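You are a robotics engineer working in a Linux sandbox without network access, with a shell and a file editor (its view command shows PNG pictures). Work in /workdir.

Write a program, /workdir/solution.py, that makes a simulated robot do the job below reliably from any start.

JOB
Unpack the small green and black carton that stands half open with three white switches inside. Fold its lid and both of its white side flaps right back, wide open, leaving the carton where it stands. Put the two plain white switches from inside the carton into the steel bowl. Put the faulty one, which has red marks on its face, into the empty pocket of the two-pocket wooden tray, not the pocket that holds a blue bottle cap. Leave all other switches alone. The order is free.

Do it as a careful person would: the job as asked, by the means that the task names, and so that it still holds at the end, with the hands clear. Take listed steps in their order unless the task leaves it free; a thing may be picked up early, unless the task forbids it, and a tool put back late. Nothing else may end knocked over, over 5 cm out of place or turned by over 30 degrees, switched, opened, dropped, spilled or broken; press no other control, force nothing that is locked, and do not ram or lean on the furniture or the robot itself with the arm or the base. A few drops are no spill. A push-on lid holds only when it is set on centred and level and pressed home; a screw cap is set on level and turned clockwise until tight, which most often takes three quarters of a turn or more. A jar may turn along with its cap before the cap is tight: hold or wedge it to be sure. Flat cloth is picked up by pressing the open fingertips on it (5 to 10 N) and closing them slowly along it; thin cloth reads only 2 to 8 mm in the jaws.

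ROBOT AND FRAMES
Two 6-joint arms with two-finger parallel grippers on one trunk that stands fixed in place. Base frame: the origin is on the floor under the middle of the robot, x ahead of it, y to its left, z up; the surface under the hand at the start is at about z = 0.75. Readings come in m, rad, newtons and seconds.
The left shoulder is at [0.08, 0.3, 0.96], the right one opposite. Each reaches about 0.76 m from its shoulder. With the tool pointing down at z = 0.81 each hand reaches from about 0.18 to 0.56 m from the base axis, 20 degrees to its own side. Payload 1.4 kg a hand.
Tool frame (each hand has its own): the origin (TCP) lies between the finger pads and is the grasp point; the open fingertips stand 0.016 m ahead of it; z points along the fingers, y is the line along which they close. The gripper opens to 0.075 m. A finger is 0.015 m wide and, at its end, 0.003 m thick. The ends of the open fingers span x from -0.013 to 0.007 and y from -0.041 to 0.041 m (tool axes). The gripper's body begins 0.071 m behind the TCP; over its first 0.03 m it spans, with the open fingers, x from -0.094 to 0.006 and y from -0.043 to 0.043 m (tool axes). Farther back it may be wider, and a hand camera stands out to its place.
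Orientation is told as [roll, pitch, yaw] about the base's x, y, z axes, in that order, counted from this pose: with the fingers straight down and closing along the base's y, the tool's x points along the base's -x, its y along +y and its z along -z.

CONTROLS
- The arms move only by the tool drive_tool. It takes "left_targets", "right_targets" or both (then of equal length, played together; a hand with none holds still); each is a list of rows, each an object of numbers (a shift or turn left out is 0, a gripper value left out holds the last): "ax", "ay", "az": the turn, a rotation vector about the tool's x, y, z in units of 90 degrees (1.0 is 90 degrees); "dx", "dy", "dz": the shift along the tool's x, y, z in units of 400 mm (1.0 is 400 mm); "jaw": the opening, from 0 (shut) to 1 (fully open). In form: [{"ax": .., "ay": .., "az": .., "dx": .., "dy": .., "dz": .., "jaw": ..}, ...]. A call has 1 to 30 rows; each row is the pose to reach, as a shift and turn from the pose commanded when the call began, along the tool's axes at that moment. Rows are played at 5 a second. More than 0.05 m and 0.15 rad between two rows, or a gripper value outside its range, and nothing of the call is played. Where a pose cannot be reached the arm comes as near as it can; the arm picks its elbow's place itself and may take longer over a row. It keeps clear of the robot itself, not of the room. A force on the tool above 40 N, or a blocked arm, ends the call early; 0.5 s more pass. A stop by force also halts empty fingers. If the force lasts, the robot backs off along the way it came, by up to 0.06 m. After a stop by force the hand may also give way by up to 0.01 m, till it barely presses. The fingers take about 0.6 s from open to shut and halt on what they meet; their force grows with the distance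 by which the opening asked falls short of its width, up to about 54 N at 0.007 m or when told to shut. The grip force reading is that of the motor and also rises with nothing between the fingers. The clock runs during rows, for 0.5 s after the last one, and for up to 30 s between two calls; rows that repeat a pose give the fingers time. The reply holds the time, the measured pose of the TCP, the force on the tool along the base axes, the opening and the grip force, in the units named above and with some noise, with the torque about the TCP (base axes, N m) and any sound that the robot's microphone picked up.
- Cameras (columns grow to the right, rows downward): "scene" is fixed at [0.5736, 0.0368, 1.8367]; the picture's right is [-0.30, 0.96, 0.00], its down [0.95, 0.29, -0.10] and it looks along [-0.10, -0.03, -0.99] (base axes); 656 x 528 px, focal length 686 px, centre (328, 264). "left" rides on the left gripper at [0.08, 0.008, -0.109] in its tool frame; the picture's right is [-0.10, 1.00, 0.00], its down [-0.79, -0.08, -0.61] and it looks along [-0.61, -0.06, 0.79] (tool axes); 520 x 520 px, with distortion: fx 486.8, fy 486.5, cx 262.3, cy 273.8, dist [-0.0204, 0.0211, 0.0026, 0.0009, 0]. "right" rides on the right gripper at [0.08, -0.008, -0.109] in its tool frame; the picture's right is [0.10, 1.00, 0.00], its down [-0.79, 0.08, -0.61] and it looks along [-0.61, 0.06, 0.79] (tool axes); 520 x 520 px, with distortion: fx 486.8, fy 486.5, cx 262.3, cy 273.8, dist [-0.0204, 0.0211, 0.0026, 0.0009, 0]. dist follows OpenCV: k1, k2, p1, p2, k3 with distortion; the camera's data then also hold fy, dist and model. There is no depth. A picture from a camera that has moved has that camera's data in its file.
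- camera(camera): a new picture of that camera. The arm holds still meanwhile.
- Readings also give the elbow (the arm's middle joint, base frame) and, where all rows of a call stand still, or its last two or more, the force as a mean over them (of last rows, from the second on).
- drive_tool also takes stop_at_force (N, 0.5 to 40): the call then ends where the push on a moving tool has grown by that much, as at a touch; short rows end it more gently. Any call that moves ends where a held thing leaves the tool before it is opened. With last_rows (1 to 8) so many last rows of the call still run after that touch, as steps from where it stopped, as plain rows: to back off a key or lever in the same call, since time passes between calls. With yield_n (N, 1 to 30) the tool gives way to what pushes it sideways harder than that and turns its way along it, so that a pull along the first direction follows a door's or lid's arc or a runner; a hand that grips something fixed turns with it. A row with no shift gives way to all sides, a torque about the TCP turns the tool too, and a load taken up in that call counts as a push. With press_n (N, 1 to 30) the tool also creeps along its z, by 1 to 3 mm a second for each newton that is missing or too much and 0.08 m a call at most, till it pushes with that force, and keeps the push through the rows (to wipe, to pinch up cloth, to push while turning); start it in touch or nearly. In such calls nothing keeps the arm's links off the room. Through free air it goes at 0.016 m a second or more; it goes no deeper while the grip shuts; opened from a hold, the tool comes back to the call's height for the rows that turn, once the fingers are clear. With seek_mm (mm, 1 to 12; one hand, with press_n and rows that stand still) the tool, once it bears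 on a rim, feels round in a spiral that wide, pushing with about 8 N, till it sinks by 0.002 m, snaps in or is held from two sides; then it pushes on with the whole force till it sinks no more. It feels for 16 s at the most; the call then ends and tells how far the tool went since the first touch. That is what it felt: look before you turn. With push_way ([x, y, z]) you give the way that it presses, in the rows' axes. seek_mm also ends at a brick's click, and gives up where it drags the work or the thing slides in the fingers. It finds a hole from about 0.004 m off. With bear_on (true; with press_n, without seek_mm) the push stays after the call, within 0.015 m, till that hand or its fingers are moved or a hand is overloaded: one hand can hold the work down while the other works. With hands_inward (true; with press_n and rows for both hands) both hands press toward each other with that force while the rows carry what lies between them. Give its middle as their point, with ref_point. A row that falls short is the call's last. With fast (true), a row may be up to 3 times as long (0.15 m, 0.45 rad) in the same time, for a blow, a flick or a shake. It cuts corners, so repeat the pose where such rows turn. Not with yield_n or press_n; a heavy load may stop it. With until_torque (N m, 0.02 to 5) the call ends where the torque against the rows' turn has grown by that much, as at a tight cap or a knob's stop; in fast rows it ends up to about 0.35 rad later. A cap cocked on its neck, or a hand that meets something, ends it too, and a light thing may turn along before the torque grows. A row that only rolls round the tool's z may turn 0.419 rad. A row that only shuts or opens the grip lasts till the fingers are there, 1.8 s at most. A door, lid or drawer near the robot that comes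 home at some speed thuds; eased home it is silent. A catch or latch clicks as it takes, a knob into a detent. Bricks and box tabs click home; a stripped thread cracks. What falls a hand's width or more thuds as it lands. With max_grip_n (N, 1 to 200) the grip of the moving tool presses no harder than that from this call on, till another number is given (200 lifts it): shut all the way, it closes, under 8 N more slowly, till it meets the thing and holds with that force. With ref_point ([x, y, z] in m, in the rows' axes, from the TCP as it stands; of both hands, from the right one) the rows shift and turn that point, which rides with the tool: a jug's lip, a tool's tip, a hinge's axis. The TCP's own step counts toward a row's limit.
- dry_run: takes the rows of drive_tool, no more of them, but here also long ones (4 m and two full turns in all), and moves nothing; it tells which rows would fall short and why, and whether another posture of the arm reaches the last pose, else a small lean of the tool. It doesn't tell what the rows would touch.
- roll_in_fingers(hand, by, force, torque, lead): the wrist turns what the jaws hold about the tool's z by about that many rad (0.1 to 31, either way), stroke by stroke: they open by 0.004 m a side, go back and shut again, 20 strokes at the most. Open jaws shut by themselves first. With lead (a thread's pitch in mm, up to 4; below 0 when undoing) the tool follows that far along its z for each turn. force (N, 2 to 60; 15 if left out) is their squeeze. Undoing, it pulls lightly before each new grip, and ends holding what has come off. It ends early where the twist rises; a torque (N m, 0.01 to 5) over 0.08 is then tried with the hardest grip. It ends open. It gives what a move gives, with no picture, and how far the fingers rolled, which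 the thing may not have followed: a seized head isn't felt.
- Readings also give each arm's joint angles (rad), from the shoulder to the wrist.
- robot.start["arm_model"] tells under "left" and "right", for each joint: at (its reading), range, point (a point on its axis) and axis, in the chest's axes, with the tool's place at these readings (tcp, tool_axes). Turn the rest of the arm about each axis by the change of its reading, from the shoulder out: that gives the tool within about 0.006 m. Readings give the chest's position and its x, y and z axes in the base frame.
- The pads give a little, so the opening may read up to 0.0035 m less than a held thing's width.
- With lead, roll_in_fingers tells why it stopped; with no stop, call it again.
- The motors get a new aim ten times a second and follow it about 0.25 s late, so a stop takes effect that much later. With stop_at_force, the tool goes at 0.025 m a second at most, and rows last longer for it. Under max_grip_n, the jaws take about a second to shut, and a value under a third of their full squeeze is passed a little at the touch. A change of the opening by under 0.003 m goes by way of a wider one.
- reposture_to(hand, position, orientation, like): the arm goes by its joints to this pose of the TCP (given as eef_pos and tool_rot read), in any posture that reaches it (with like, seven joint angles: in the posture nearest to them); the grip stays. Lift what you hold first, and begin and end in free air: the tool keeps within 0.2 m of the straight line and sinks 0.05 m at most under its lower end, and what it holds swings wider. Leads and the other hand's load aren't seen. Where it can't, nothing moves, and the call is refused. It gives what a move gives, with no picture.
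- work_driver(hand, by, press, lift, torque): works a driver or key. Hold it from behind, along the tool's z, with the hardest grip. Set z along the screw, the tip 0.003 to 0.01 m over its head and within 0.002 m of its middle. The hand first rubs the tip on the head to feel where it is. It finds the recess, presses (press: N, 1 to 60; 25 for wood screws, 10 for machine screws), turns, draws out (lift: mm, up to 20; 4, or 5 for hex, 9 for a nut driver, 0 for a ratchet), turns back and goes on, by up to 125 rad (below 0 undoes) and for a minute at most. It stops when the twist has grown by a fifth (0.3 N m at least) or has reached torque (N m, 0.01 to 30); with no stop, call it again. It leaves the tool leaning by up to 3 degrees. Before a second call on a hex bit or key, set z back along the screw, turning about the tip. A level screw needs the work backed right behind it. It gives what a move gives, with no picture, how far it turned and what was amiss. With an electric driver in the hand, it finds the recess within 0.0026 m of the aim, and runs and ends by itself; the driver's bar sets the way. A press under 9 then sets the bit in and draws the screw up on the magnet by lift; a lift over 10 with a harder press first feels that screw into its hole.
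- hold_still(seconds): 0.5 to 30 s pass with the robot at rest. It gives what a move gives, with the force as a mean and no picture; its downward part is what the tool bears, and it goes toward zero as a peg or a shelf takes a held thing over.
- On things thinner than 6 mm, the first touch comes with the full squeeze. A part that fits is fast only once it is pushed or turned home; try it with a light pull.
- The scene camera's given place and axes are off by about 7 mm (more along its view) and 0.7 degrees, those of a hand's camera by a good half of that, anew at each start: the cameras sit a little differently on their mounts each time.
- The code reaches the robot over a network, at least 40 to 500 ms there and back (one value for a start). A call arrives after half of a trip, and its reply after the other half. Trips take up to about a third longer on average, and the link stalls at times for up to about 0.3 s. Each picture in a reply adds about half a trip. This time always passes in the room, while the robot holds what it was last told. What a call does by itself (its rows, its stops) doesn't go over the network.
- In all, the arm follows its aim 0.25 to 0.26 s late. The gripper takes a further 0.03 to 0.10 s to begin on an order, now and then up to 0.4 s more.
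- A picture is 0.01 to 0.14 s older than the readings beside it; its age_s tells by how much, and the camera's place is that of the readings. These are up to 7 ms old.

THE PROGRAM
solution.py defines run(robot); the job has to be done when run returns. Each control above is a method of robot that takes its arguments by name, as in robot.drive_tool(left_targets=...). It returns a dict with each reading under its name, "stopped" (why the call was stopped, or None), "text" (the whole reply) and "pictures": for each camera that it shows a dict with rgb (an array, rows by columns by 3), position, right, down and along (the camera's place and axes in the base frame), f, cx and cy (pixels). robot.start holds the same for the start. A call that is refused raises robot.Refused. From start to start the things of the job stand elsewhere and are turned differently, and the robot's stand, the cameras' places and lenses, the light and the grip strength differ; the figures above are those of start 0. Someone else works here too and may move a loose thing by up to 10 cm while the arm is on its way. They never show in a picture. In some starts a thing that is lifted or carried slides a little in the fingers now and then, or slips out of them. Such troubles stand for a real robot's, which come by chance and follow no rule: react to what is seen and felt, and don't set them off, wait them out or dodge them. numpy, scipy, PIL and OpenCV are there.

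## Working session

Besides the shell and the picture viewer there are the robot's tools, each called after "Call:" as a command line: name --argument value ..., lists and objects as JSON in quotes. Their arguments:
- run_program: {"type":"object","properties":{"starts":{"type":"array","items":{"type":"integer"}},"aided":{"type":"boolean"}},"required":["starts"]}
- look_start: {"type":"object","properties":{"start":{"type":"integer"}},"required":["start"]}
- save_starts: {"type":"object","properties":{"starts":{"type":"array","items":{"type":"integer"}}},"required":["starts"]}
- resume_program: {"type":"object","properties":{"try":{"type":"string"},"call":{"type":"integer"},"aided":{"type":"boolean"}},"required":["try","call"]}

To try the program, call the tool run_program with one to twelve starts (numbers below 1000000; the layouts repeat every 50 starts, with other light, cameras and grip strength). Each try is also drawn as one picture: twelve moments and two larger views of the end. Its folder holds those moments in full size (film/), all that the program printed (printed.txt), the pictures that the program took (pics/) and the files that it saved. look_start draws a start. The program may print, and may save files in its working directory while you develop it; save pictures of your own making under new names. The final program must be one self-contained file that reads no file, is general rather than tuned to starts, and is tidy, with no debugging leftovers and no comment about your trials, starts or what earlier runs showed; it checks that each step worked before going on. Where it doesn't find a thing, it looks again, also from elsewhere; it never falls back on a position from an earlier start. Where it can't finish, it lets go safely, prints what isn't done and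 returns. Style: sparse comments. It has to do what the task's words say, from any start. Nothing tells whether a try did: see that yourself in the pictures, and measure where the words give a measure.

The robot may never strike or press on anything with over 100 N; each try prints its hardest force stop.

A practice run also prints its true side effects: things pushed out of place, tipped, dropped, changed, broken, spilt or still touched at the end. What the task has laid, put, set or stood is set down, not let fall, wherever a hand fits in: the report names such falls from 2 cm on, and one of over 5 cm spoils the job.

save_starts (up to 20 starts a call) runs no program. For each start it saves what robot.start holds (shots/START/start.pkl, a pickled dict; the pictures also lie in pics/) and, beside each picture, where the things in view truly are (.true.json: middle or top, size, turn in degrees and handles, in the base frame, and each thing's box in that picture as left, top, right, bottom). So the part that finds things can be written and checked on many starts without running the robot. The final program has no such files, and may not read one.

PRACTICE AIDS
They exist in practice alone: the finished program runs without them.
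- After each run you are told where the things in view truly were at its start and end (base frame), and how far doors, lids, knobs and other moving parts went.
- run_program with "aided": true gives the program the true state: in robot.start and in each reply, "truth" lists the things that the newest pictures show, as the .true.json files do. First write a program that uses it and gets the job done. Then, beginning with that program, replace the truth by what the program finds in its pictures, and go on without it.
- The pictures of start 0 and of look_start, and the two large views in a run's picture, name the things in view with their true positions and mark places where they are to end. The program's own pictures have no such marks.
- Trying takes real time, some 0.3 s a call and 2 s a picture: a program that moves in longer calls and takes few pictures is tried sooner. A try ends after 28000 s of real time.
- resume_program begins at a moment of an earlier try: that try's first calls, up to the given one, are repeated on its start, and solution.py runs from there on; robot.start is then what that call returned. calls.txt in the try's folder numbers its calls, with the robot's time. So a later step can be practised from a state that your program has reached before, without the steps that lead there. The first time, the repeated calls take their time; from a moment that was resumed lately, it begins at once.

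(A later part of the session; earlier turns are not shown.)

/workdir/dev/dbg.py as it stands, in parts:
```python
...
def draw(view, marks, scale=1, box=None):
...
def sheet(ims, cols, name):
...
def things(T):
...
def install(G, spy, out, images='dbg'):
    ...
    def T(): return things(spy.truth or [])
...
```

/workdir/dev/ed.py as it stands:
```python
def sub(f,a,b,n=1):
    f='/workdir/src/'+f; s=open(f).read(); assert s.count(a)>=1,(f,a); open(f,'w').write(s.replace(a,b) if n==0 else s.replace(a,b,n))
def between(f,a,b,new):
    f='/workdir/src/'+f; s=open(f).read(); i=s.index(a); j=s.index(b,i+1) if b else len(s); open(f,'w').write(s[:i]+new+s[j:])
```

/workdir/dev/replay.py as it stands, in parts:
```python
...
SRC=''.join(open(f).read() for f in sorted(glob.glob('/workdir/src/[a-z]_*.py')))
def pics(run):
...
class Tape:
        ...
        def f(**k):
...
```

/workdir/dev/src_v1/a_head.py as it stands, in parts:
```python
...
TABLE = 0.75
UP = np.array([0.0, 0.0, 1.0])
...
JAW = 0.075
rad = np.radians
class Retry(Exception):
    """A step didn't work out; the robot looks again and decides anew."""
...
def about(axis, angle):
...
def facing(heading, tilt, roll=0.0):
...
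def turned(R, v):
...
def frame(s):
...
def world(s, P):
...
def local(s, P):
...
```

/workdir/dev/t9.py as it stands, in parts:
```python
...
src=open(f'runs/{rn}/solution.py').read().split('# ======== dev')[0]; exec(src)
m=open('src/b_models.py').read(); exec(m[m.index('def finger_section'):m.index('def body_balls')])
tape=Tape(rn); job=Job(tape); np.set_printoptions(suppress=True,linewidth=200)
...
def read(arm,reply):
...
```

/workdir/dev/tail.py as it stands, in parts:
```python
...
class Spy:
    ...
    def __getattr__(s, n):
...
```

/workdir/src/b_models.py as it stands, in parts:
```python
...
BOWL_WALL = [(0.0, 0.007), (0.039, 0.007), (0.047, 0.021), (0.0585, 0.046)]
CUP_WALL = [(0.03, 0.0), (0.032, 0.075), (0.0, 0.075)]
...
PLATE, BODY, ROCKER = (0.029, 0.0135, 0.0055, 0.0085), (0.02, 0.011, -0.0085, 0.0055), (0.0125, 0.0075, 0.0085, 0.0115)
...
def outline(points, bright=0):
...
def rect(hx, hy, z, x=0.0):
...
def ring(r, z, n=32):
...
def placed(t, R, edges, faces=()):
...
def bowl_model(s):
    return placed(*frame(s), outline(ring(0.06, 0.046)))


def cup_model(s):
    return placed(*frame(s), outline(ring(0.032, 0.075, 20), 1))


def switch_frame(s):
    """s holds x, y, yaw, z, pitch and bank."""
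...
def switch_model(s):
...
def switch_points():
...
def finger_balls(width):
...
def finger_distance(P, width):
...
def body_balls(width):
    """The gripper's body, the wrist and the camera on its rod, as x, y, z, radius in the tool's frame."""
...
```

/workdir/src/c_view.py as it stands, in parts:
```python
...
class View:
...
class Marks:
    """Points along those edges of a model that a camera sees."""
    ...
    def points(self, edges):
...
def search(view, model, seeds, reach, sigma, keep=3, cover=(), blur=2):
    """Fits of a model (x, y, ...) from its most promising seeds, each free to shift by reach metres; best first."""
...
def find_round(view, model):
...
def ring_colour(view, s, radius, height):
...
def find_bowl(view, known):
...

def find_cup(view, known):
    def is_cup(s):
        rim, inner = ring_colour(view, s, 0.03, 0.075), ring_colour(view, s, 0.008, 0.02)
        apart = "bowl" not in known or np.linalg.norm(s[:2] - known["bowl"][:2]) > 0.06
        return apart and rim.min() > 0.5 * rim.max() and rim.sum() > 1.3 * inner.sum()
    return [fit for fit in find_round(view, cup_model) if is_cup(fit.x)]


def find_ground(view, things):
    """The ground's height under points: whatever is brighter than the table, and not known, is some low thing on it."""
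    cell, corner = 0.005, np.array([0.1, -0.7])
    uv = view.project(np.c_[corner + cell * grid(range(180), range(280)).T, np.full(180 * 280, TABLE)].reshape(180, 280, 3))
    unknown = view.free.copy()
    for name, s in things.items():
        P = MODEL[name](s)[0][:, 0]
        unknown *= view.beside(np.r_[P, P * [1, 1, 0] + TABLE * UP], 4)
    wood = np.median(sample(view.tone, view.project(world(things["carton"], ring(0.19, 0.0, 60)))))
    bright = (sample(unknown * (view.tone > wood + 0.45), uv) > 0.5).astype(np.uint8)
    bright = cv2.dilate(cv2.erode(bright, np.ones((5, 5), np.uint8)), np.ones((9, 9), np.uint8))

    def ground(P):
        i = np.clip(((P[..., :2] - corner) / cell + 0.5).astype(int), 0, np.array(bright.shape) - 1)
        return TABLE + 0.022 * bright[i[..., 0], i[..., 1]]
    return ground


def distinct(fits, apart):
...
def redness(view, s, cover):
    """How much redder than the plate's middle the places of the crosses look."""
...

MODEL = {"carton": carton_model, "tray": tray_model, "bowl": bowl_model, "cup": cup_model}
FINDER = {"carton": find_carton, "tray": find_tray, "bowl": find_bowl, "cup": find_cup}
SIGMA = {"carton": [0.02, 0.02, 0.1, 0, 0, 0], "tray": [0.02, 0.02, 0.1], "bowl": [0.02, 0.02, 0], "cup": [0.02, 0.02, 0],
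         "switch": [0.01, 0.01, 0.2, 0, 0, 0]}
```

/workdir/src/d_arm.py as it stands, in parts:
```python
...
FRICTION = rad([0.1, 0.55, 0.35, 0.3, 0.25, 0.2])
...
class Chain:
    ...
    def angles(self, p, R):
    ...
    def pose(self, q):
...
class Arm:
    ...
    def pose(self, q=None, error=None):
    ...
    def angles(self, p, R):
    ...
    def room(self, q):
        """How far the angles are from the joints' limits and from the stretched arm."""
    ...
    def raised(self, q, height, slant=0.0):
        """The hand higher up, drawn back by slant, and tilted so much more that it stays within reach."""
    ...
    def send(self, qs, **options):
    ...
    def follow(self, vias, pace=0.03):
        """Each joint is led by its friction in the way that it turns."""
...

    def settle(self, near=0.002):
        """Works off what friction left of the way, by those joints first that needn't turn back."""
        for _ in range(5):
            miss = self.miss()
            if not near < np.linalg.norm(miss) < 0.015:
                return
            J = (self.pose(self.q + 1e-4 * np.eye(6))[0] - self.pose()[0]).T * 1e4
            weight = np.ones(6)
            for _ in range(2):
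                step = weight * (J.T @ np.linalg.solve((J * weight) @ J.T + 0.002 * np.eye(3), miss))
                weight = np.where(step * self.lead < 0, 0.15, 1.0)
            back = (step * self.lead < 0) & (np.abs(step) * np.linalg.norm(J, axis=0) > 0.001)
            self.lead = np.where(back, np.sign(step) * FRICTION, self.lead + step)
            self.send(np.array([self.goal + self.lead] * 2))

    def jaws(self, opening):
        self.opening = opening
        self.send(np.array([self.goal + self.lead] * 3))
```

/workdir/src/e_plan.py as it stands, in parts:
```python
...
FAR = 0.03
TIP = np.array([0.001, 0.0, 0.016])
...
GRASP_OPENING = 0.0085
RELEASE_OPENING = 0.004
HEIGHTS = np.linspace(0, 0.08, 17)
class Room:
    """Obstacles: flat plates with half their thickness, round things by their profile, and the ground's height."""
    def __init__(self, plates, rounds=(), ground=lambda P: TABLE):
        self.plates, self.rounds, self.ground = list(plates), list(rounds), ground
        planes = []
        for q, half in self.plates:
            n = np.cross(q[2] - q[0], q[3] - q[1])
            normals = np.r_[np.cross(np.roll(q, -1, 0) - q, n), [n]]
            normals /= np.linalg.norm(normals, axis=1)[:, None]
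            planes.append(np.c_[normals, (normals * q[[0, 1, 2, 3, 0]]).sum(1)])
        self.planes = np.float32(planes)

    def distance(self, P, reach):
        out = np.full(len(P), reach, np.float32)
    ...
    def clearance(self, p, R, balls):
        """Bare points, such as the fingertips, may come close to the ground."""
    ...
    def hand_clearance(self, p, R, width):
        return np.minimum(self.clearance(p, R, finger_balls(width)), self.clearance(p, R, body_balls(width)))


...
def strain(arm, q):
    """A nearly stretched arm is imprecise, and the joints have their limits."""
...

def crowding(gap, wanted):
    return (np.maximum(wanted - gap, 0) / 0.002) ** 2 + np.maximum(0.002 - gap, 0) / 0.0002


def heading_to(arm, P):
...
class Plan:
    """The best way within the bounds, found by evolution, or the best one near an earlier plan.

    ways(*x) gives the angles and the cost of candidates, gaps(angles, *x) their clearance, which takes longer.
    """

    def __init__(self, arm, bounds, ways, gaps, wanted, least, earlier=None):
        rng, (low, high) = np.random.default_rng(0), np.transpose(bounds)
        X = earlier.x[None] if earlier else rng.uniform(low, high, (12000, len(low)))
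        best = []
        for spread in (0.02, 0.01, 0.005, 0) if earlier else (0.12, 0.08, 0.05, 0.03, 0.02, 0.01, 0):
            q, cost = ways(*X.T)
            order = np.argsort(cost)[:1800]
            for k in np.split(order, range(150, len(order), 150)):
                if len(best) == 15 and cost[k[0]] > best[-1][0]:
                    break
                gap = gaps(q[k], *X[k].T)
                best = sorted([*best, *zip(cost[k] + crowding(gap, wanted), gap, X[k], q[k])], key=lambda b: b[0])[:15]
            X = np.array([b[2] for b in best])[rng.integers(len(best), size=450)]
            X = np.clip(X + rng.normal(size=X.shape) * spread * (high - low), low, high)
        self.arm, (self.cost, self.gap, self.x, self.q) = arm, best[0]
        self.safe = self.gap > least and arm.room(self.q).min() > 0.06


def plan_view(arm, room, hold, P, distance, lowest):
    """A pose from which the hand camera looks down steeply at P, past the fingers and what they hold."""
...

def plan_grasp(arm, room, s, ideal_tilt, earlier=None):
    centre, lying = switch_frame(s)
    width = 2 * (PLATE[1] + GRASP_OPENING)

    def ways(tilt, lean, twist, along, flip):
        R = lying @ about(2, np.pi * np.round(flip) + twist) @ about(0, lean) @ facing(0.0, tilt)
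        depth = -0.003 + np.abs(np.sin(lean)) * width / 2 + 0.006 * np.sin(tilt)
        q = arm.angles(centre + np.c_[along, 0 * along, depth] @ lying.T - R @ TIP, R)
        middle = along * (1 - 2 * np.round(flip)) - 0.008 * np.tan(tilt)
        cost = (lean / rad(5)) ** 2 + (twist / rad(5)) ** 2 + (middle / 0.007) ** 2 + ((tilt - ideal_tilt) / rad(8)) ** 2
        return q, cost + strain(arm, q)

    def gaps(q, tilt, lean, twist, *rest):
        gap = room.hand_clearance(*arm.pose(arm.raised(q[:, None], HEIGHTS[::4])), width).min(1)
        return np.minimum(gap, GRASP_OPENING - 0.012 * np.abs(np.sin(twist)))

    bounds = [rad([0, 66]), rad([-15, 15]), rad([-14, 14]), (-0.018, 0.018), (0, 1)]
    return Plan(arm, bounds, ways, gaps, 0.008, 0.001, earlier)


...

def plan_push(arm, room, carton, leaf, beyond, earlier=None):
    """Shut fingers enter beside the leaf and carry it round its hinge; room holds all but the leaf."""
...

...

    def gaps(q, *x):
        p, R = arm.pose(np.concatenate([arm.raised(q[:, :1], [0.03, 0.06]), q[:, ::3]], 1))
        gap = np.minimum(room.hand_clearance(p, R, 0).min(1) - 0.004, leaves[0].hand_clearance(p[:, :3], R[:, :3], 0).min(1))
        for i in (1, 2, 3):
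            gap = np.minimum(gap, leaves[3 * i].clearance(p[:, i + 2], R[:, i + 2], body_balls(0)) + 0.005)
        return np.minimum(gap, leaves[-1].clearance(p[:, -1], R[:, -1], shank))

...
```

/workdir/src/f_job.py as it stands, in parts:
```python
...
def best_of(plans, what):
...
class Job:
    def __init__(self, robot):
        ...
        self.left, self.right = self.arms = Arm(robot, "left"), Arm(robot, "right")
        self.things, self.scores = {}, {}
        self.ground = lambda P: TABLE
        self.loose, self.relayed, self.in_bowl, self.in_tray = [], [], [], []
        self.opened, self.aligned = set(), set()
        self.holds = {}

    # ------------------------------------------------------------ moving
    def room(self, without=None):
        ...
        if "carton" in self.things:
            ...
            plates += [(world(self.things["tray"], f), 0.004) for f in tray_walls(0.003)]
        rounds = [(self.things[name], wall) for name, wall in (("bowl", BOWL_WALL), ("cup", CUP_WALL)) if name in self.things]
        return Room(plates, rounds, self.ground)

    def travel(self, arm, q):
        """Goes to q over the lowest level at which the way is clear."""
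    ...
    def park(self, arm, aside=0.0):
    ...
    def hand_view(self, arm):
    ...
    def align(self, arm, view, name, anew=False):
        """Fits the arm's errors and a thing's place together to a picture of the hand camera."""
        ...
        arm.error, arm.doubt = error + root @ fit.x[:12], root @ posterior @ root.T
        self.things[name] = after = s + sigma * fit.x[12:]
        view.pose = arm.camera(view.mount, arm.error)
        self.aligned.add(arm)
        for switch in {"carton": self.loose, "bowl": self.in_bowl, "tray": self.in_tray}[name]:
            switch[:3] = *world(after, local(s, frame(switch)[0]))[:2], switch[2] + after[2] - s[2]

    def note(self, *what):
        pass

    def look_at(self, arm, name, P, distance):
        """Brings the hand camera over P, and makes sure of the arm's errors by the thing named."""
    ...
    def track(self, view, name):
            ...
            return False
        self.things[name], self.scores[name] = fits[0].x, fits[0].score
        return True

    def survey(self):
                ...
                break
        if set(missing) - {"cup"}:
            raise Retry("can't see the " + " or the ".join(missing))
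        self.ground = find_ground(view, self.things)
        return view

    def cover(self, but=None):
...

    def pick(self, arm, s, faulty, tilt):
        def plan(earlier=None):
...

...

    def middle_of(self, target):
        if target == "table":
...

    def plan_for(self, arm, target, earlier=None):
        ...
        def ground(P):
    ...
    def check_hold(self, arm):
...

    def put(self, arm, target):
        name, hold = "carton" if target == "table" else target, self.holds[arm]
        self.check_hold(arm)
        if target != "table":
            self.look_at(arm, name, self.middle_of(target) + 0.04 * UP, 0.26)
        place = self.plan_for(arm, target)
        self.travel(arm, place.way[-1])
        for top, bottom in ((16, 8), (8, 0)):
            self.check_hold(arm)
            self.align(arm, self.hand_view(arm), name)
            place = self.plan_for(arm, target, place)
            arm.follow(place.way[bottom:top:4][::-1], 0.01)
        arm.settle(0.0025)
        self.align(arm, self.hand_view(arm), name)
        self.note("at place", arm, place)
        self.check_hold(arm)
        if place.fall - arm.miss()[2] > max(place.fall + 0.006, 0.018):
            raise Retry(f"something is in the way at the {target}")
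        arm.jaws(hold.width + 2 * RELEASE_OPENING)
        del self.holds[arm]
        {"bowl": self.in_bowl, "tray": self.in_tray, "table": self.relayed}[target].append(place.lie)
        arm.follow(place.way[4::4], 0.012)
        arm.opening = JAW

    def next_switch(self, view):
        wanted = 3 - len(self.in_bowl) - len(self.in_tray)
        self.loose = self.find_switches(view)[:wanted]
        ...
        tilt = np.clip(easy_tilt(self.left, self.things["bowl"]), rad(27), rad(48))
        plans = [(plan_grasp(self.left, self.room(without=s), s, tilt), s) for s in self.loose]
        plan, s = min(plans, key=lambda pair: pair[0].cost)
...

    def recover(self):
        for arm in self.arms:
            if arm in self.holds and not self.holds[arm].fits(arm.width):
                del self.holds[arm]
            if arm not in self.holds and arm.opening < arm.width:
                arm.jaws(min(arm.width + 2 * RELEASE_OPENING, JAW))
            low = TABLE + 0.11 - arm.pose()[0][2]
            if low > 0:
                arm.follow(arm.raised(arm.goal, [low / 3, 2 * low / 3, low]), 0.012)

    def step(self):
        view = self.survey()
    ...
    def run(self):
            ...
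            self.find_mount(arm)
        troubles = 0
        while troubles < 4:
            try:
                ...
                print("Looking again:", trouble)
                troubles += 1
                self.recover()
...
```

```bash
cd /workdir; cp -r src dev/src_v2; python3 - <<'E'
import sys; sys.path.insert(0,'dev')
from ed import *
# models
sub('b_models.py','''    return placed(*frame(s), outline(ring(0.06, 0.046)))''','''    rim, foot = ring(0.0595, 0.0445, 12), ring(0.045, 0.01, 12)
    return placed(*frame(s), outline(ring(0.06, 0.046)), [np.array([foot[i - 1], foot[i], rim[i], rim[i - 1]]) for i in range(12)])''')
# arm
between('d_arm.py','    def settle(','    def jaws(','''    def settle(self):
        """Works off what friction left of the way, by those joints first that needn't turn back."""
        miss = self.miss()
        if not 0.002 < np.linalg.norm(miss) < 0.007:
            return
        J = (self.pose(self.q + 1e-4 * np.eye(6))[0] - self.pose()[0]).T * 1e4
        weight = np.ones(6)
        for _ in range(2):
            step = weight * (J.T @ np.linalg.solve((J * weight) @ J.T + 0.002 * np.eye(3), miss))
            weight = np.where(step * self.lead < 0, 0.15, 1.0)
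        back = (step * self.lead < 0) & (np.abs(step) * np.linalg.norm(J, axis=0) > 0.001)
        self.lead = np.where(back, np.sign(step) * FRICTION, self.lead + step)
        self.send(np.array([self.goal + self.lead] * 2))

''')
# planner
sub('e_plan.py','''        self.planes = np.float32(planes)
''','''        self.planes = np.float32(planes)
        self.corners = np.reshape([P for q, _ in self.plates for P in q if P[2] > TABLE + 0.012], (-1, 3))
''')
sub('e_plan.py','''        return np.minimum(self.clearance(p, R, finger_balls(width)), self.clearance(p, R, body_balls(width)))''',
'''        poking = finger_distance((self.corners - p[..., None, :]) @ R, width).min(-1, initial=FAR)
        return np.minimum.reduce([poking, self.clearance(p, R, finger_balls(width)), self.clearance(p, R, body_balls(width))])''')
sub('e_plan.py','''def crowding(gap, wanted):
    return (np.maximum(wanted - gap, 0) / 0.002) ** 2 + np.maximum(0.002 - gap, 0) / 0.0002''','''def crowding(gaps, wanted):
    return ((np.maximum(wanted - gaps, 0) / 0.0017) ** 2 + np.maximum(0.002 - gaps, 0) / 0.0002).sum(0)''')
sub('e_plan.py','gaps(angles, *x) their clearance, which takes longer','gaps(angles, *x) their clearances, which takes longer')
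sub('e_plan.py','''                gap = gaps(q[k], *X[k].T)
                best = sorted([*best, *zip(cost[k] + crowding(gap, wanted), gap, X[k], q[k])], key=lambda b: b[0])[:15]''','''                gap = np.atleast_2d(gaps(q[k], *X[k].T))
                best = sorted([*best, *zip(cost[k] + crowding(gap, wanted), gap.min(0), X[k], q[k])], key=lambda b: b[0])[:15]''')
between('e_plan.py','def plan_grasp(','def plan_push(','''def upright(y):
    x = np.cross(y, UP) / np.linalg.norm(y[:2])
    return np.c_[x, y, np.cross(x, y)]


def plan_grasp(arm, room, s, axis, ideal_tilt, earlier=None):
    """The fingers close on the switch's ends (axis 0) or sides (axis 1), so never on its rocker."""
    centre, lying = switch_frame(s)
    axes = upright(lying[:, axis])
    width = min(2 * (PLATE[axis] + GRASP_OPENING), JAW)
    plate = (rect(*PLATE[:2], 0.007) @ lying.T @ axes)[:, 0]

    def ways(tilt, lean, twist, along, flip):
        R = axes @ about(2, np.pi * np.round(flip) + twist) @ about(0, lean) @ facing(0.0, tilt)
        depth = -0.003 + np.abs(np.sin(lean)) * width / 2 + 0.006 * np.sin(tilt)
        q = arm.angles(centre + np.c_[plate.mean() + along, 0 * along, depth] @ axes.T - R @ TIP, R)
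        middle = along * (1 - 2 * np.round(flip)) - 0.008 * np.tan(tilt)
        cost = (lean / rad(5)) ** 2 + (twist / rad(5)) ** 2 + (middle / 0.007) ** 2 + ((tilt - ideal_tilt) / rad(8)) ** 2
        return q, cost + strain(arm, q) + 6 * (axis == 0)

    def gaps(q, tilt, lean, twist, *rest):
        gap = room.hand_clearance(*arm.pose(arm.raised(q[:, None], HEIGHTS[::4])), width).min(1)
        return gap, GRASP_OPENING - 0.012 * np.abs(np.sin(twist))

    reach = 0.3 * np.ptp(plate) + 0.001
    plan = Plan(arm, [rad([0, 66]), rad([-15, 15]), rad([-14, 14]), (-reach, reach), (0, 1)], ways, gaps, 0.008, 0.001, earlier)
    plan.axis, plan.width, plan.way = axis, width, arm.raised(plan.q, HEIGHTS)
    return plan


class Hold:
    """A gripped switch: p and R place it in the tool's frame, rest is how it lay in the axes R."""

    def __init__(self, s, axis, p, R, width, faulty):
        centre, lying = switch_frame(s)
        axes = upright(lying[:, axis] * np.sign(lying[:, axis] @ R[:, 1]))
        up = axes[:, 2] @ R * [1, 0, 1]
        up /= np.linalg.norm(up)
        self.p, self.R = R.T @ (centre - p) * [1, 0, 1], np.c_[np.cross([0, 1, 0], up), [0, 1, 0], up]
        self.rest, self.width, self.faulty = axes.T @ lying, width, faulty
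        self.points = switch_points() @ self.rest.T
        self.balls = np.c_[self.points @ self.R.T + self.p, np.zeros(len(self.points))]

    def fits(self, width):
        return width > 0.6 * self.width


def plan_place(arm, room, hold, middle, reach, ground, apart=0.0, earlier=None):
    """Sets the held switch down on the ground within reach of middle; with apart, so that a second one fits beside it."""
    rest = ground(middle) - hold.points[:, 2].min()
    plates, rounds = Room(room.plates), Room([], room.rounds)

    def lies(yaw, along, aside, pitch, bank, lift):
        lying = about(2, heading_to(arm, middle) + yaw) @ about(1, pitch) @ about(0, bank)
        offset = turned(about(2, heading_to(arm, middle) + yaw), np.c_[along, aside, 0 * along]) + np.r_[middle[:2], 0]
        P = offset[:, None] + hold.points @ np.swapaxes(lying, 1, 2)
        return offset + np.outer((ground(P) - P[..., 2]).max(1) + lift, UP), lying

    def ways(yaw, along, aside, pitch, bank, lift, slant):
        centre, lying = lies(yaw, along, aside, pitch, bank, lift)
        R = lying @ hold.R.T
        q = arm.angles(centre - R @ hold.p, R)
        fall = centre[:, 2] - rest
        cost = (fall / 0.007) ** 2 + (np.maximum(fall - 0.014, 0) / 0.003) ** 2 + (pitch / rad(12)) ** 2 + (bank / rad(14)) ** 2
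        cost += (along / reach) ** 2 + ((np.abs(aside) - apart) / (0.002 if apart else reach)) ** 2 + slant ** 2
        return q, cost + strain(arm, q) + (yaw / rad(60)) ** 2

    def gaps(q, *x):
        p, R = arm.pose(arm.raised(q[:, None], HEIGHTS, x[6][:, None, None]))
        gap = [room.hand_clearance(p[:, ::2], R[:, ::2], hold.width + 2 * RELEASE_OPENING),
               plates.clearance(p, R, hold.balls) + 0.001,
               rounds.clearance(p, R, hold.balls) + np.maximum(0.008 - 0.3 * HEIGHTS, 0)]
        if apart:
            p, R = p[:, ::4] - 2 * x[2][:, None, None] * R[:, :1, :, 1] * [1, 1, 0], R[:, ::4]
            twin = np.minimum(plates.hand_clearance(p, R, hold.width), plates.clearance(p, R, hold.balls))
            gap.append(np.maximum(twin, 0.1 * twin) + 0.003)
        return [g.min(1) for g in gap]

    bounds = [rad([-80, 80]), (-reach, reach), (-reach, reach), rad([-40, 25]), rad([-50, 50]), (0, 0.032), (0, 1.2)]
    plan = Plan(arm, bounds, ways, gaps, 0.008, 0.0, earlier)
    (centre,), _ = lies(*plan.x[:6, None])
    plan.fall, plan.way = centre[2] - rest, arm.raised(plan.q, HEIGHTS, plan.x[6])
    yaw, pitch, bank = Rotation.from_matrix(about(2, heading_to(arm, middle) + plan.x[0]) @ hold.rest).as_euler("ZYX")
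    plan.lie = np.array([*centre[:2], yaw, rest, pitch, bank])
    return plan


''')
sub('e_plan.py','''        gap = np.minimum(room.hand_clearance(p, R, 0).min(1) - 0.004, leaves[0].hand_clearance(p[:, :3], R[:, :3], 0).min(1))
''','''        gap = leaves[0].hand_clearance(p[:, :3], R[:, :3], 0).min(1)
''')
sub('e_plan.py','''        return np.minimum(gap, leaves[-1].clearance(p[:, -1], R[:, -1], shank))''','''        return room.hand_clearance(p, R, 0).min(1) - 0.004, np.minimum(gap, leaves[-1].clearance(p[:, -1], R[:, -1], shank))''')
E
sed -i 's/plan_grasp(\([A-Za-z]*\),\(mkroom([^)]*)\|mkroom(T,\[sw\[j\] for j in k\])\),\(sw\[[0-9i]\]\|w\),/plan_grasp(\1,\2,\3,1,/g; s/Hold(\(sw\[1\]\|w\),/Hold(\1,1,/g' dev/t6.py; grep -n "plan_grasp\|Hold(" dev/t6.py | cut -c1-150; (python3 dev/t6.py b 9 21 39 13 43 2 32 44 > /tmp/a.txt & python3 dev/t6.py b 11 5 40 28 8 23 6 29 0 > /tmp/b.txt; wait; cat /tmp/a.txt /tmp/b.txt)
```

```text
25:        o+=[desc(plan_grasp(a,mkroom(T,[sw[j] for j in k]),sw[i],1,rad(30))) for a,i,k in ((Rr,1,(0,2)),(L,0,(2,)),(L,2,()),(Rr,2,()))]
27:        g=plan_grasp(Rr,mkroom(T,sw[::2]),sw[1],1,rad(25)); h=Hold(sw[1],1,*Rr.pose(g.q),.0257,True); P=world(T['tray'],[POCKET,0,0])
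34:            g=plan_grasp(L,mkroom(T,rest),w,1,tl)
35:            if g.gap<.004 or g.cost>15: w=np.array([c[0]-.113,c[1]+.05,0,.7585,0,0]); g=plan_grasp(L,mkroom(T),w,1,tl); o+=['relay']
36:            h=Hold(w,1,*L.pose(g.q),.0257,False)
9 [ 0.56 -0.02] b[0.1  0.18] | l c3 g7.2 t37 e35 ypb[3, -6, -4] [8, 18] s0.1 f9 | l c5 g6.8 t36 e35 ypb[9, 3, -7] [2, -21] s0.1 f13 | 2s
21 [0.51 0.03] b[0.01 0.2 ] | l c3 g7.6 t26 e67 ypb[-65, -1, -6] [-4, -18] s0.5 f6 | l c4 g6.5 t26 e73 ypb[-41, -2, 1] [8, 20] s0.4 f10 | 2s
39 [0.58 0.03] b[0.02 0.2 ] | l c3 g7.7 t29 e39 ypb[-72, -2, 10] [-3, 18] s0.5 f5 | l c4 g7.1 t32 e61 ypb[-40, 2, -2] [-18, -13] s0.4 f11 | 1s
13 [ 0.54 -0.02] b[0.01 0.2 ] | l c2 g7.4 t28 e64 ypb[-36, -4, 0] [-4, 18] s0.4 f7 | l c4 g6.6 t34 e80 ypb[-27, 0, -5] [-8, -21] s0.7 f10 | 2s
43 [ 0.54 -0.02] b[0.01 0.22] | l c1 g7.2 t26 e67 ypb[-24, -1, -7] [3, -18] s0.1 f4 | l c3 g6.7 t32 e78 ypb[-11, 1, 2] [8, 21] s0.2 f10 | 1s
2 [ 0.55 -0.02] b[0.03 0.2 ] | l c2 g7.1 t28 e44 ypb[-41, -2, -9] [-6, -18] s0.6 f5 | l c3 g7.2 t34 e62 ypb[-15, 2, -2] [10, 19] s0.4 f9 | 2s
32 [0.51 0.03] b[0.02 0.21] | l c2 g7.1 t26 e71 ypb[-28, 0, -11] [-7, -18] s0.5 f5 | l c3 g6.4 t24 e71 ypb[-3, 1, 4] [11, 20] s0.0 f9 | 2s
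44 [ 0.55 -0.07] b[0.09 0.19] | l c2 g7.0 t41 e36 ypb[-34, -7, -10] [-8, -18] s0.1 f4 | l c2 g7.2 t43 e51 ypb[-8, 1, 1] [9, 19] s0.2 f9 | 2s
11 [0.51 0.03] b[0.03 0.22] | l c1 g7.2 t25 e73 ypb[-24, 0, -6] [1, -18] s0.3 f5 | l c4 g6.8 t25 e74 ypb[1, -1, 2] [11, 19] s0.9 f9 | 2s
5 [ 0.56 -0.02] b[0.07 0.2 ] | l c3 g7.4 t33 e44 ypb[-49, -5, 9] [-8, 18] s0.6 f6 | l c4 g7.4 t31 e52 ypb[-25, 5, -4] [-18, -14] s0.4 f12 | 2s
40 [ 0.55 -0.02] b[0.06 0.2 ] | l c3 g7.6 t30 e34 ypb[-63, -4, 9] [-4, 18] s0.6 f4 | l c4 g7.1 t34 e58 ypb[-34, 2, -1] [-15, -15] s0.5 f11 | 2s
28 [ 0.6  -0.02] b[0.07 0.19] | l c2 g7.3 t44 e35 ypb[-28, -5, -11] [-10, -18] s0.4 f5 | l c3 g7.2 t46 e48 ypb[-5, -1, -1] [7, 19] s0.0 f9 | 2s
8 [ 0.63 -0.02] b[0.15 0.23] | l c12 g6.2 t60 e26 ypb[3, -13, -9] [-13, -18] s0.5 f16 | l c14 g5.8 t62 e27 ypb[-4, -12, 10] [-12, 12] s0.7 f18 | 2s
23 [ 0.62 -0.02] b[0.14 0.2 ] | l c4 g7.4 t56 e32 ypb[3, -10, -9] [-8, -18] s0.2 f12 | l c5 g7.4 t59 e33 ypb[-1, -9, 11] [-8, 23] s0.3 f11 | 2s
6 [0.61 0.03] b[0.14 0.21] | l c3 g7.6 t56 e31 ypb[-4, -10, 9] [-1, 18] s0.1 f9 | l c5 g7.0 t56 e32 ypb[4, -12, -11] [-2, -23] s0.1 f10 | 2s
29 [ 0.61 -0.07] b[0.12 0.3 ] | l c2 g7.7 t53 e37 ypb[4, -3, 9] [-4, 19] s0.6 f6 | relay | l c4 g6.9 t51 e36 ypb[13, -2, -10] [-6, -22] s0.3 f11 | 2s
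0 [0.51 0.02] b[0.12 0.27] | l c1 g7.5 t26 e34 ypb[4, 0, -7] [0, -18] s0.1 f4 | l c3 g7.4 t27 e34 ypb[-21, -2, -2] [-12, 18] s0.1 f11 | 2s
```

```bash
cd /workdir; python3 - <<'E'
import sys; sys.path.insert(0,'dev')
from ed import *
J='f_job.py'
sub(J,'''        self.things, self.scores = {}, {}
''','''        self.things, self.scores, self.cups = {}, {}, []
''')
sub(J,'''        self.holds = {}
''','''        self.holds, self.exits = {}, {}
''')
sub(J,'''        rounds = [(self.things[name], wall) for name, wall in (("bowl", BOWL_WALL), ("cup", CUP_WALL)) if name in self.things]
''','''        rounds = [(cup.x, CUP_WALL) for cup in self.cups] + [(s, BOWL_WALL) for name, s in self.things.items() if name == "bowl"]
''')
sub(J,'''        self.things[name] = after = s + sigma * fit.x[12:]
''','''        self.shift(name, s + sigma * fit.x[12:])
''')
between(J,'''        for switch in {"carton": self.loose''','    def note(','''
    def shift(self, name, s):
        """Gives a thing its new place; the switches that were seen with it follow."""
        old = self.things.get(name, s)
        for switch in {"carton": self.loose, "bowl": self.in_bowl, "tray": self.in_tray}[name]:
            switch[:3] = *world(s, local(old, frame(switch)[0]))[:2], switch[2] + s[2] - old[2]
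        self.things[name] = s

''')
sub(J,'''        self.things[name], self.scores[name] = fits[0].x, fits[0].score
''','''        self.shift(name, fits[0].x)
        self.scores[name] = fits[0].score
''')
sub(J,'''        if set(missing) - {"cup"}:
''','''        if missing:
''')
sub(J,'''        self.ground = find_ground(view, self.things)
''','''        self.cups = distinct(find_cups(view, self.things["bowl"]) + self.cups, 0.04)
        self.note("cups", [np.r_[c.x[:2], c.score] for c in self.cups])
        self.ground = find_ground(view, self.things)
''')
between(J,'    def pick(','    def middle_of(','''    def descend(self, arm, plan, look):
        """Goes down a plan's way in two stages; before each, look checks a new picture and refines the plan."""
        self.travel(arm, plan.way[-1])
        for stage in ([12, 8], [4, 0]):
            plan = look(self.hand_view(arm), plan)
            self.exits[arm] = plan.way
            arm.follow(plan.way[stage], 0.011)
        return plan

    def leave(self, arm):
        """Goes back up the way by which the hand came."""
        way = self.exits.pop(arm)
        here = np.argmin(np.linalg.norm(arm.pose(way)[0] - arm.pose()[0], axis=1))
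        arm.follow(way[here:][::-2][::-1], 0.012)

    def grasps(self, arm, s, tilt):
        level = np.abs(switch_frame(s)[1][2, :2]) < 0.6
        return [plan_grasp(arm, self.room(without=s), s, axis, tilt) for axis in np.flatnonzero(level)]

    def pick(self, arm, s, faulty, tilt):
        def look(view, plan):
            self.align(arm, view, "carton")
            fit = search(view, switch_model, [s], 0.004, SIGMA["switch"], cover=self.cover())[0]
            self.note("close", view, fit, s, 0)
            if len(Marks(view, switch_model(s), cover=self.cover()).uv) > 25 and fit.score < 0.3:
                raise Retry("the switch has moved")
            return best_of([plan_grasp(arm, self.room(without=s), s, plan.axis, tilt, plan)], "grasp the switch")

        view = self.look_at(arm, "carton", switch_frame(s)[0], 0.24)
        seeds = [s + (0, 0, a, 0, 0, 0) for a in rad([-10, 0, 10])]
        fit = search(view, switch_model, seeds, 0.012, SIGMA["switch"], cover=self.cover())[0]
        self.note("close", view, fit, s, redness(view, fit.x, self.cover()))
        if fit.score < 0.4:
            raise Retry("the switch isn't where it was")
        s[:] = fit.x
        grasp = best_of(self.grasps(arm, s, tilt), "grasp the switch")
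        arm.opening = grasp.width
        grasp = self.descend(arm, grasp, look)
        arm.settle()
        self.note("at switch", arm, grasp)
        if arm.miss()[2] < -0.007:
            raise Retry("something is under the fingers")
        arm.jaws(0.0)
        if not 2 * BODY[grasp.axis] - 0.005 < arm.width < 2 * PLATE[grasp.axis] + 0.004:
            arm.jaws(grasp.width)
            raise Retry("the fingers missed the switch")
        self.holds[arm] = Hold(s, grasp.axis, *arm.pose(), arm.width, faulty)
        self.loose = [other for other in self.loose if other is not s]
        self.relayed = [other for other in self.relayed if np.linalg.norm(other[:2] - s[:2]) > 0.03]
        self.leave(arm)

''')
between(J,'    def put(','    def next_switch(','''    def put(self, arm, target):
        def look(view, plan):
            self.check_hold(arm)
            self.align(arm, view, name)
            return self.plan_for(arm, target, plan)

        name, hold = "carton" if target == "table" else target, self.holds[arm]
        self.check_hold(arm)
        if target != "table":
            self.look_at(arm, name, self.middle_of(target) + 0.04 * UP, 0.26)
        place = self.descend(arm, self.plan_for(arm, target), look)
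        self.check_hold(arm)
        self.align(arm, self.hand_view(arm), name)
        self.note("at place", arm, place)
        short = -arm.miss()[2]
        if short > 0.006:
            if place.fall + short > 0.02 + 0.005 * self.troubles:
                raise Retry(f"something is in the way at the {target}")
            arm.follow([place.way[min(round(short / HEIGHTS[1]), 8)]], 0.01)
        arm.jaws(hold.width + 2 * RELEASE_OPENING)
        del self.holds[arm]
        {"bowl": self.in_bowl, "tray": self.in_tray, "table": self.relayed}[target].append(place.lie)
        self.leave(arm)
        arm.opening = JAW

''')
sub(J,'''        plans = [(plan_grasp(self.left, self.room(without=s), s, tilt), s) for s in self.loose]''','''        plans = [(plan, s) for s in self.loose for plan in self.grasps(self.left, s, tilt)]''')
between(J,'    def recover(','    def step(','''    def recover(self):
        for arm in self.arms:
            if arm in self.holds and not self.holds[arm].fits(arm.width):
                del self.holds[arm]
            if arm in self.exits:
                self.leave(arm)

''')
sub(J,'''        troubles = 0
        while troubles < 4:''','''        self.troubles = 0
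        while self.troubles < 4:''')
sub(J,'                troubles += 1','                self.troubles += 1')
V='c_view.py'
between(V,'def find_cup(','def find_ground(','''def find_cups(view, bowl):
    def is_cup(s):
        rim, inner = ring_colour(view, s, 0.03, 0.075), ring_colour(view, s, 0.008, 0.02)
        return np.linalg.norm(s[:2] - bowl[:2]) > 0.06 and rim.sum() > 1.3 * inner.sum()
    return [fit for fit in find_round(view, cup_model) if fit.score > 0.45 and is_cup(fit.x)]


''')
sub(V,', "cup": cup_model}','}'); sub(V,', "cup": find_cup}','}'); sub(V,' "cup": [0.02, 0.02, 0],\n        ','')
E
cat > dev/t8.py <<'E'
import sys; sys.path.insert(0,'dev')
from replay import *
exec(SRC)
o=[]
for run in sorted(glob.glob('runs/01[2356]_*')):
    P=[(p,T) for i,cam,p,last,T,st in pics(run[5:]) if cam=='scene']; p,T=P[1]; v=View(p); t=time.time()
    b=find_bowl(v,{})[0]; e=b.x[:2]-T['bowl'][:2]
    F=distinct(find_cups(v,b.x),.04); print(run[5:],round(b.score,2),[(round(float(f.score),2),((f.x[:2]-T['cup'][:2]-e)*1e3).round().astype(int).tolist()) for f in F],round(time.time()-t,1))
E
python3 dev/t8.py
```

```text
012_start0 1.0 [(0.8, [2, 2])] 0.8
013_start1 0.75 [(0.54, [339, -497])] 0.7
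013_start21 0.58 [(1.0, [317, -569]), (0.52, [1, -1])] 0.7
013_start23 0.84 [(0.5, [1, 0])] 0.7
013_start3 0.74 [(0.6, [-3, -1])] 0.7
013_start39 0.98 [(0.75, [1, -2])] 0.7
013_start8 0.94 [(0.55, [-2, 2]), (0.48, [56, -464])] 0.7
015_start106 0.78 [(0.6, [-3, 0])] 0.7
015_start108 0.95 [(0.92, [256, -522]), (0.8, [3, 3])] 0.7
015_start121 0.87 [(0.65, [1, 0])] 0.6
015_start123 0.97 [(0.75, [3, -3]), (0.48, [103, -456])] 0.6
015_start139 0.62 [(0.65, [0, 3])] 0.6
015_start57 0.9 [(0.5, [-1, 3])] 0.6
016_start108 0.95 [(0.92, [256, -522]), (0.8, [3, 3])] 0.7
016_start202 0.97 [(0.65, [0, 1])] 0.6
016_start204 0.97 [(1.0, [2, 3]), (0.9, [274, -518])] 0.6
016_start205 0.65 [(0.95, [385, -526]), (0.55, [-1, 0]), (0.54, [108, -511])] 0.6
016_start207 1.0 [(0.75, [1, -1])] 0.8
016_start209 1.0 [(0.65, [-1, 0])] 0.8
016_start210 0.91 [(0.7, [-2, 1]), (0.49, [103, -507])] 0.8
016_start211 0.97 [(1.0, [361, -524]), (0.6, [2, 1])] 0.7
016_start212 0.97 [(1.0, [316, -566]), (0.8, [1, 1]), (0.55, [483, -493])] 0.6
016_start213 1.0 [(0.75, [0, 0])] 0.7
```

```bash
cd /workdir; cat > /tmp/c.py <<'E'
import sys; sys.path.insert(0,'dev')
from replay import *
exec(SRC)
ims=[]
for run in ['013_start1','013_start21','013_start23','015_start57','016_start205','013_start8']:
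    P=[(p,T) for i,cam,p,last,T,st in pics(run) if cam=='scene']; p,T=P[1]; v=View(p)
    f=search(v,cup_model,[T['cup']],.03,SIGMA['bowl'])[0]; print(f.score)
    c=f.marks.uv.mean(0); im=draw(v,[f.marks],4); x,y=(c*4).astype(int); ims.append(np.pad(im,((140,140),(140,140),(0,0)))[y:y+280,x:x+280])
sheet(ims,6,'/tmp/v.png')
E
python3 /tmp/c.py
```

```text
1.0
0.51724136
0.55
0.5
0.55
0.6
```

View /tmp/v.png

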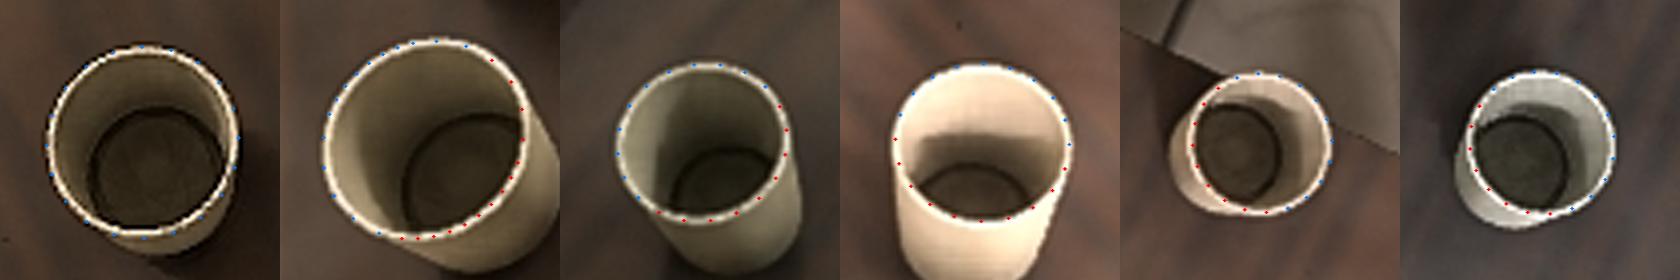

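```bash
cd /workdir; python3 - <<'E'
import sys; sys.path.insert(0,'dev')
from ed import *
sub('b_models.py','outline(ring(0.032, 0.075, 20), 1))','outline(ring(0.0315, 0.075, 20)))')
between('c_view.py','def find_cups(','def find_ground(','''def find_cups(view, bowl):
    return [fit for fit in find_round(view, cup_model) if fit.score > 0.7 and np.linalg.norm(fit.x[:2] - bowl[:2]) > 0.06]


''')
E
python3 dev/t8.py | cut -c1-150
cat > dev/tail_drop.py <<'E'
exec(open('/workdir/dev/tail.py').read())
import random
class Dropper(Spy):
    """Opens the jaws for a moment somewhere along a carry."""
    def __init__(s, r): super().__init__(r); s.rng = random.Random(int(abs(r.start['left_eef_pos'][0]*1e4+r.start['right_eef_pos'][1]*1e7))); s.job = None; s.left = DROPS; s.wait = None
    def drive_tool(s, **k):
        key = list(k)[0]; rows = k[key]; arm = getattr(s.job, key.split('_')[0])
        if arm in s.job.holds and arm.width > .01 and s.left:
            if s.wait is None: s.wait = s.rng.randint(4, 38)
            if s.wait < len(rows):
                i = s.wait; w = min((arm.width + .016) / .075, 1)
                rows = rows[:i] + [dict(r, jaw=w) for r in (rows[i:] + rows[-1:] * 3)[:3]] + rows[i + 3:]
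                k[key] = rows[:29] if len(rows) > 30 else rows; s.left -= 1; s.wait = None; print('drop hook')
                r = Spy.__getattr__(s, 'drive_tool')(**k)
                if rows[-1]['jaw'] or len(rows) - i < 7: r = Spy.__getattr__(s, 'drive_tool')(**{key: [dict(jaw=0.0)] * 3})
                return r
            s.wait -= len(rows)
        return Spy.__getattr__(s, 'drive_tool')(**k)
def run(robot):
    spy = Dropper(robot); t0 = time.process_time(); out = open('notes.txt', 'w'); dbg.install(globals(), spy, out)
    try: spy.job = JobClass(spy); spy.job.run()
    finally: pickle.dump(spy.log, open('log.pkl', 'wb')); print('cpu', round(time.process_time() - t0))
DROPS = 3; JobClass = Job
E
cat > dev/tail_collect.py <<'E'
exec(open('/workdir/dev/tail_drop.py').read())
class Collect(Job):
    def recover(self):
        lost = [(a, h) for a, h in self.holds.items() if not h.fits(a.width)]
        super().recover()
        for arm, h in lost:
            arm.opening = JAW; self.survey(); T = dbg.things(self.robot.truth); c = T['carton']
            self.seen = getattr(self, 'seen', [])
            new = [t for t in T['sw'] if (t['name'][0] == 'r') == h.faulty and all(np.linalg.norm(np.array(t['centre']) - o) > .01 for o in self.seen + self.before)]
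            print('lies', [(t['centre'], t['yaw'], t['tilt']) for t in new], c[:2])
            for t in new[:1]:
                P = np.array(t['centre']); self.seen.append(P.copy()); P[:2] += self.things['carton'][:2] - c[:2]
                for a in self.arms:
                    try:
                        self.travel(a, best_of([plan_view(a, self.room(), None, P, .24, TABLE + .12)], 'look').q); self.hand_view(a); self.park(a)
                    except Retry: pass
            (self.in_tray if h.faulty else self.in_bowl).append(np.array([0., 0, 0, .76, 0, 0])); self.troubles -= 1
    def pick(self, arm, s, *a):
        self.before = [np.array(t['centre']) for t in dbg.things(self.robot.truth)['sw']]
        self.before.sort(key=lambda p: np.linalg.norm(p[:2] - s[:2])); self.before = self.before[1:]
        super().pick(arm, s, *a)
    def find_switches(self, view):
        c = self.things['carton']; d = c[:2] - dbg.things(self.robot.truth)['carton'][:2]
        return [s for s in super().find_switches(view) if all(np.linalg.norm(s[:2] - d - o[:2]) > .015 for o in getattr(self, 'seen', []))]
JobClass = Collect
E
dev/build.sh dev/tail_collect.py
```

```text
012_start0 1.0 [(0.95, [1, 3]), (0.85, [322, -552])] 0.5
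013_start1 0.75 [(0.9, [8, 1]), (0.75, [339, -498])] 0.4
013_start21 0.58 [(1.0, [317, -569]), (0.89, [2, -1])] 0.4
013_start23 0.84 [(1.0, [261, -527]), (0.85, [1, 1])] 0.4
013_start3 0.74 [(0.9, [265, -522]), (0.85, [-4, -1])] 0.4
013_start39 0.98 [(0.95, [245, -520]), (0.9, [2, 0])] 0.4
013_start8 0.94 [(0.9, [262, -520]), (0.8, [-3, 2])] 0.4
015_start106 0.78 [(0.9, [-3, 0]), (0.73, [275, -515])] 0.5
015_start108 0.95 [(1.0, [2, 4]), (1.0, [255, -521])] 0.4
015_start121 0.87 [(0.93, [314, -576]), (0.9, [1, 1])] 0.4
015_start123 0.97 [(0.9, [261, -519]), (0.8, [4, -2])] 0.5
015_start139 0.62 [(0.95, [249, -520]), (0.85, [-1, 3])] 0.4
015_start57 0.9 [(0.85, [-2, 3])] 0.5
016_start108 0.95 [(1.0, [2, 4]), (1.0, [255, -521])] 0.5
016_start202 0.97 [(0.97, [384, -522]), (0.85, [-1, 1])] 0.4
016_start204 0.97 [(1.0, [274, -518]), (0.95, [3, 5])] 0.4
016_start205 0.65 [(0.95, [-2, 0]), (0.8, [384, -527])] 0.4
016_start207 1.0 [(1.0, [0, -1]), (1.0, [287, -514])] 0.4
016_start209 1.0 [(0.95, [278, -524]), (0.9, [-2, 0])] 0.4
016_start210 0.91 [(0.9, [-2, 2])] 0.4
016_start211 0.97 [(1.0, [361, -524]), (0.85, [3, 2])] 0.4
016_start212 0.97 [(1.0, [316, -566]), (0.9, [3, 3])] 0.5
016_start213 1.0 [(0.95, [-2, 0]), (0.95, [300, -517])] 0.4
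1322 solution.py
```

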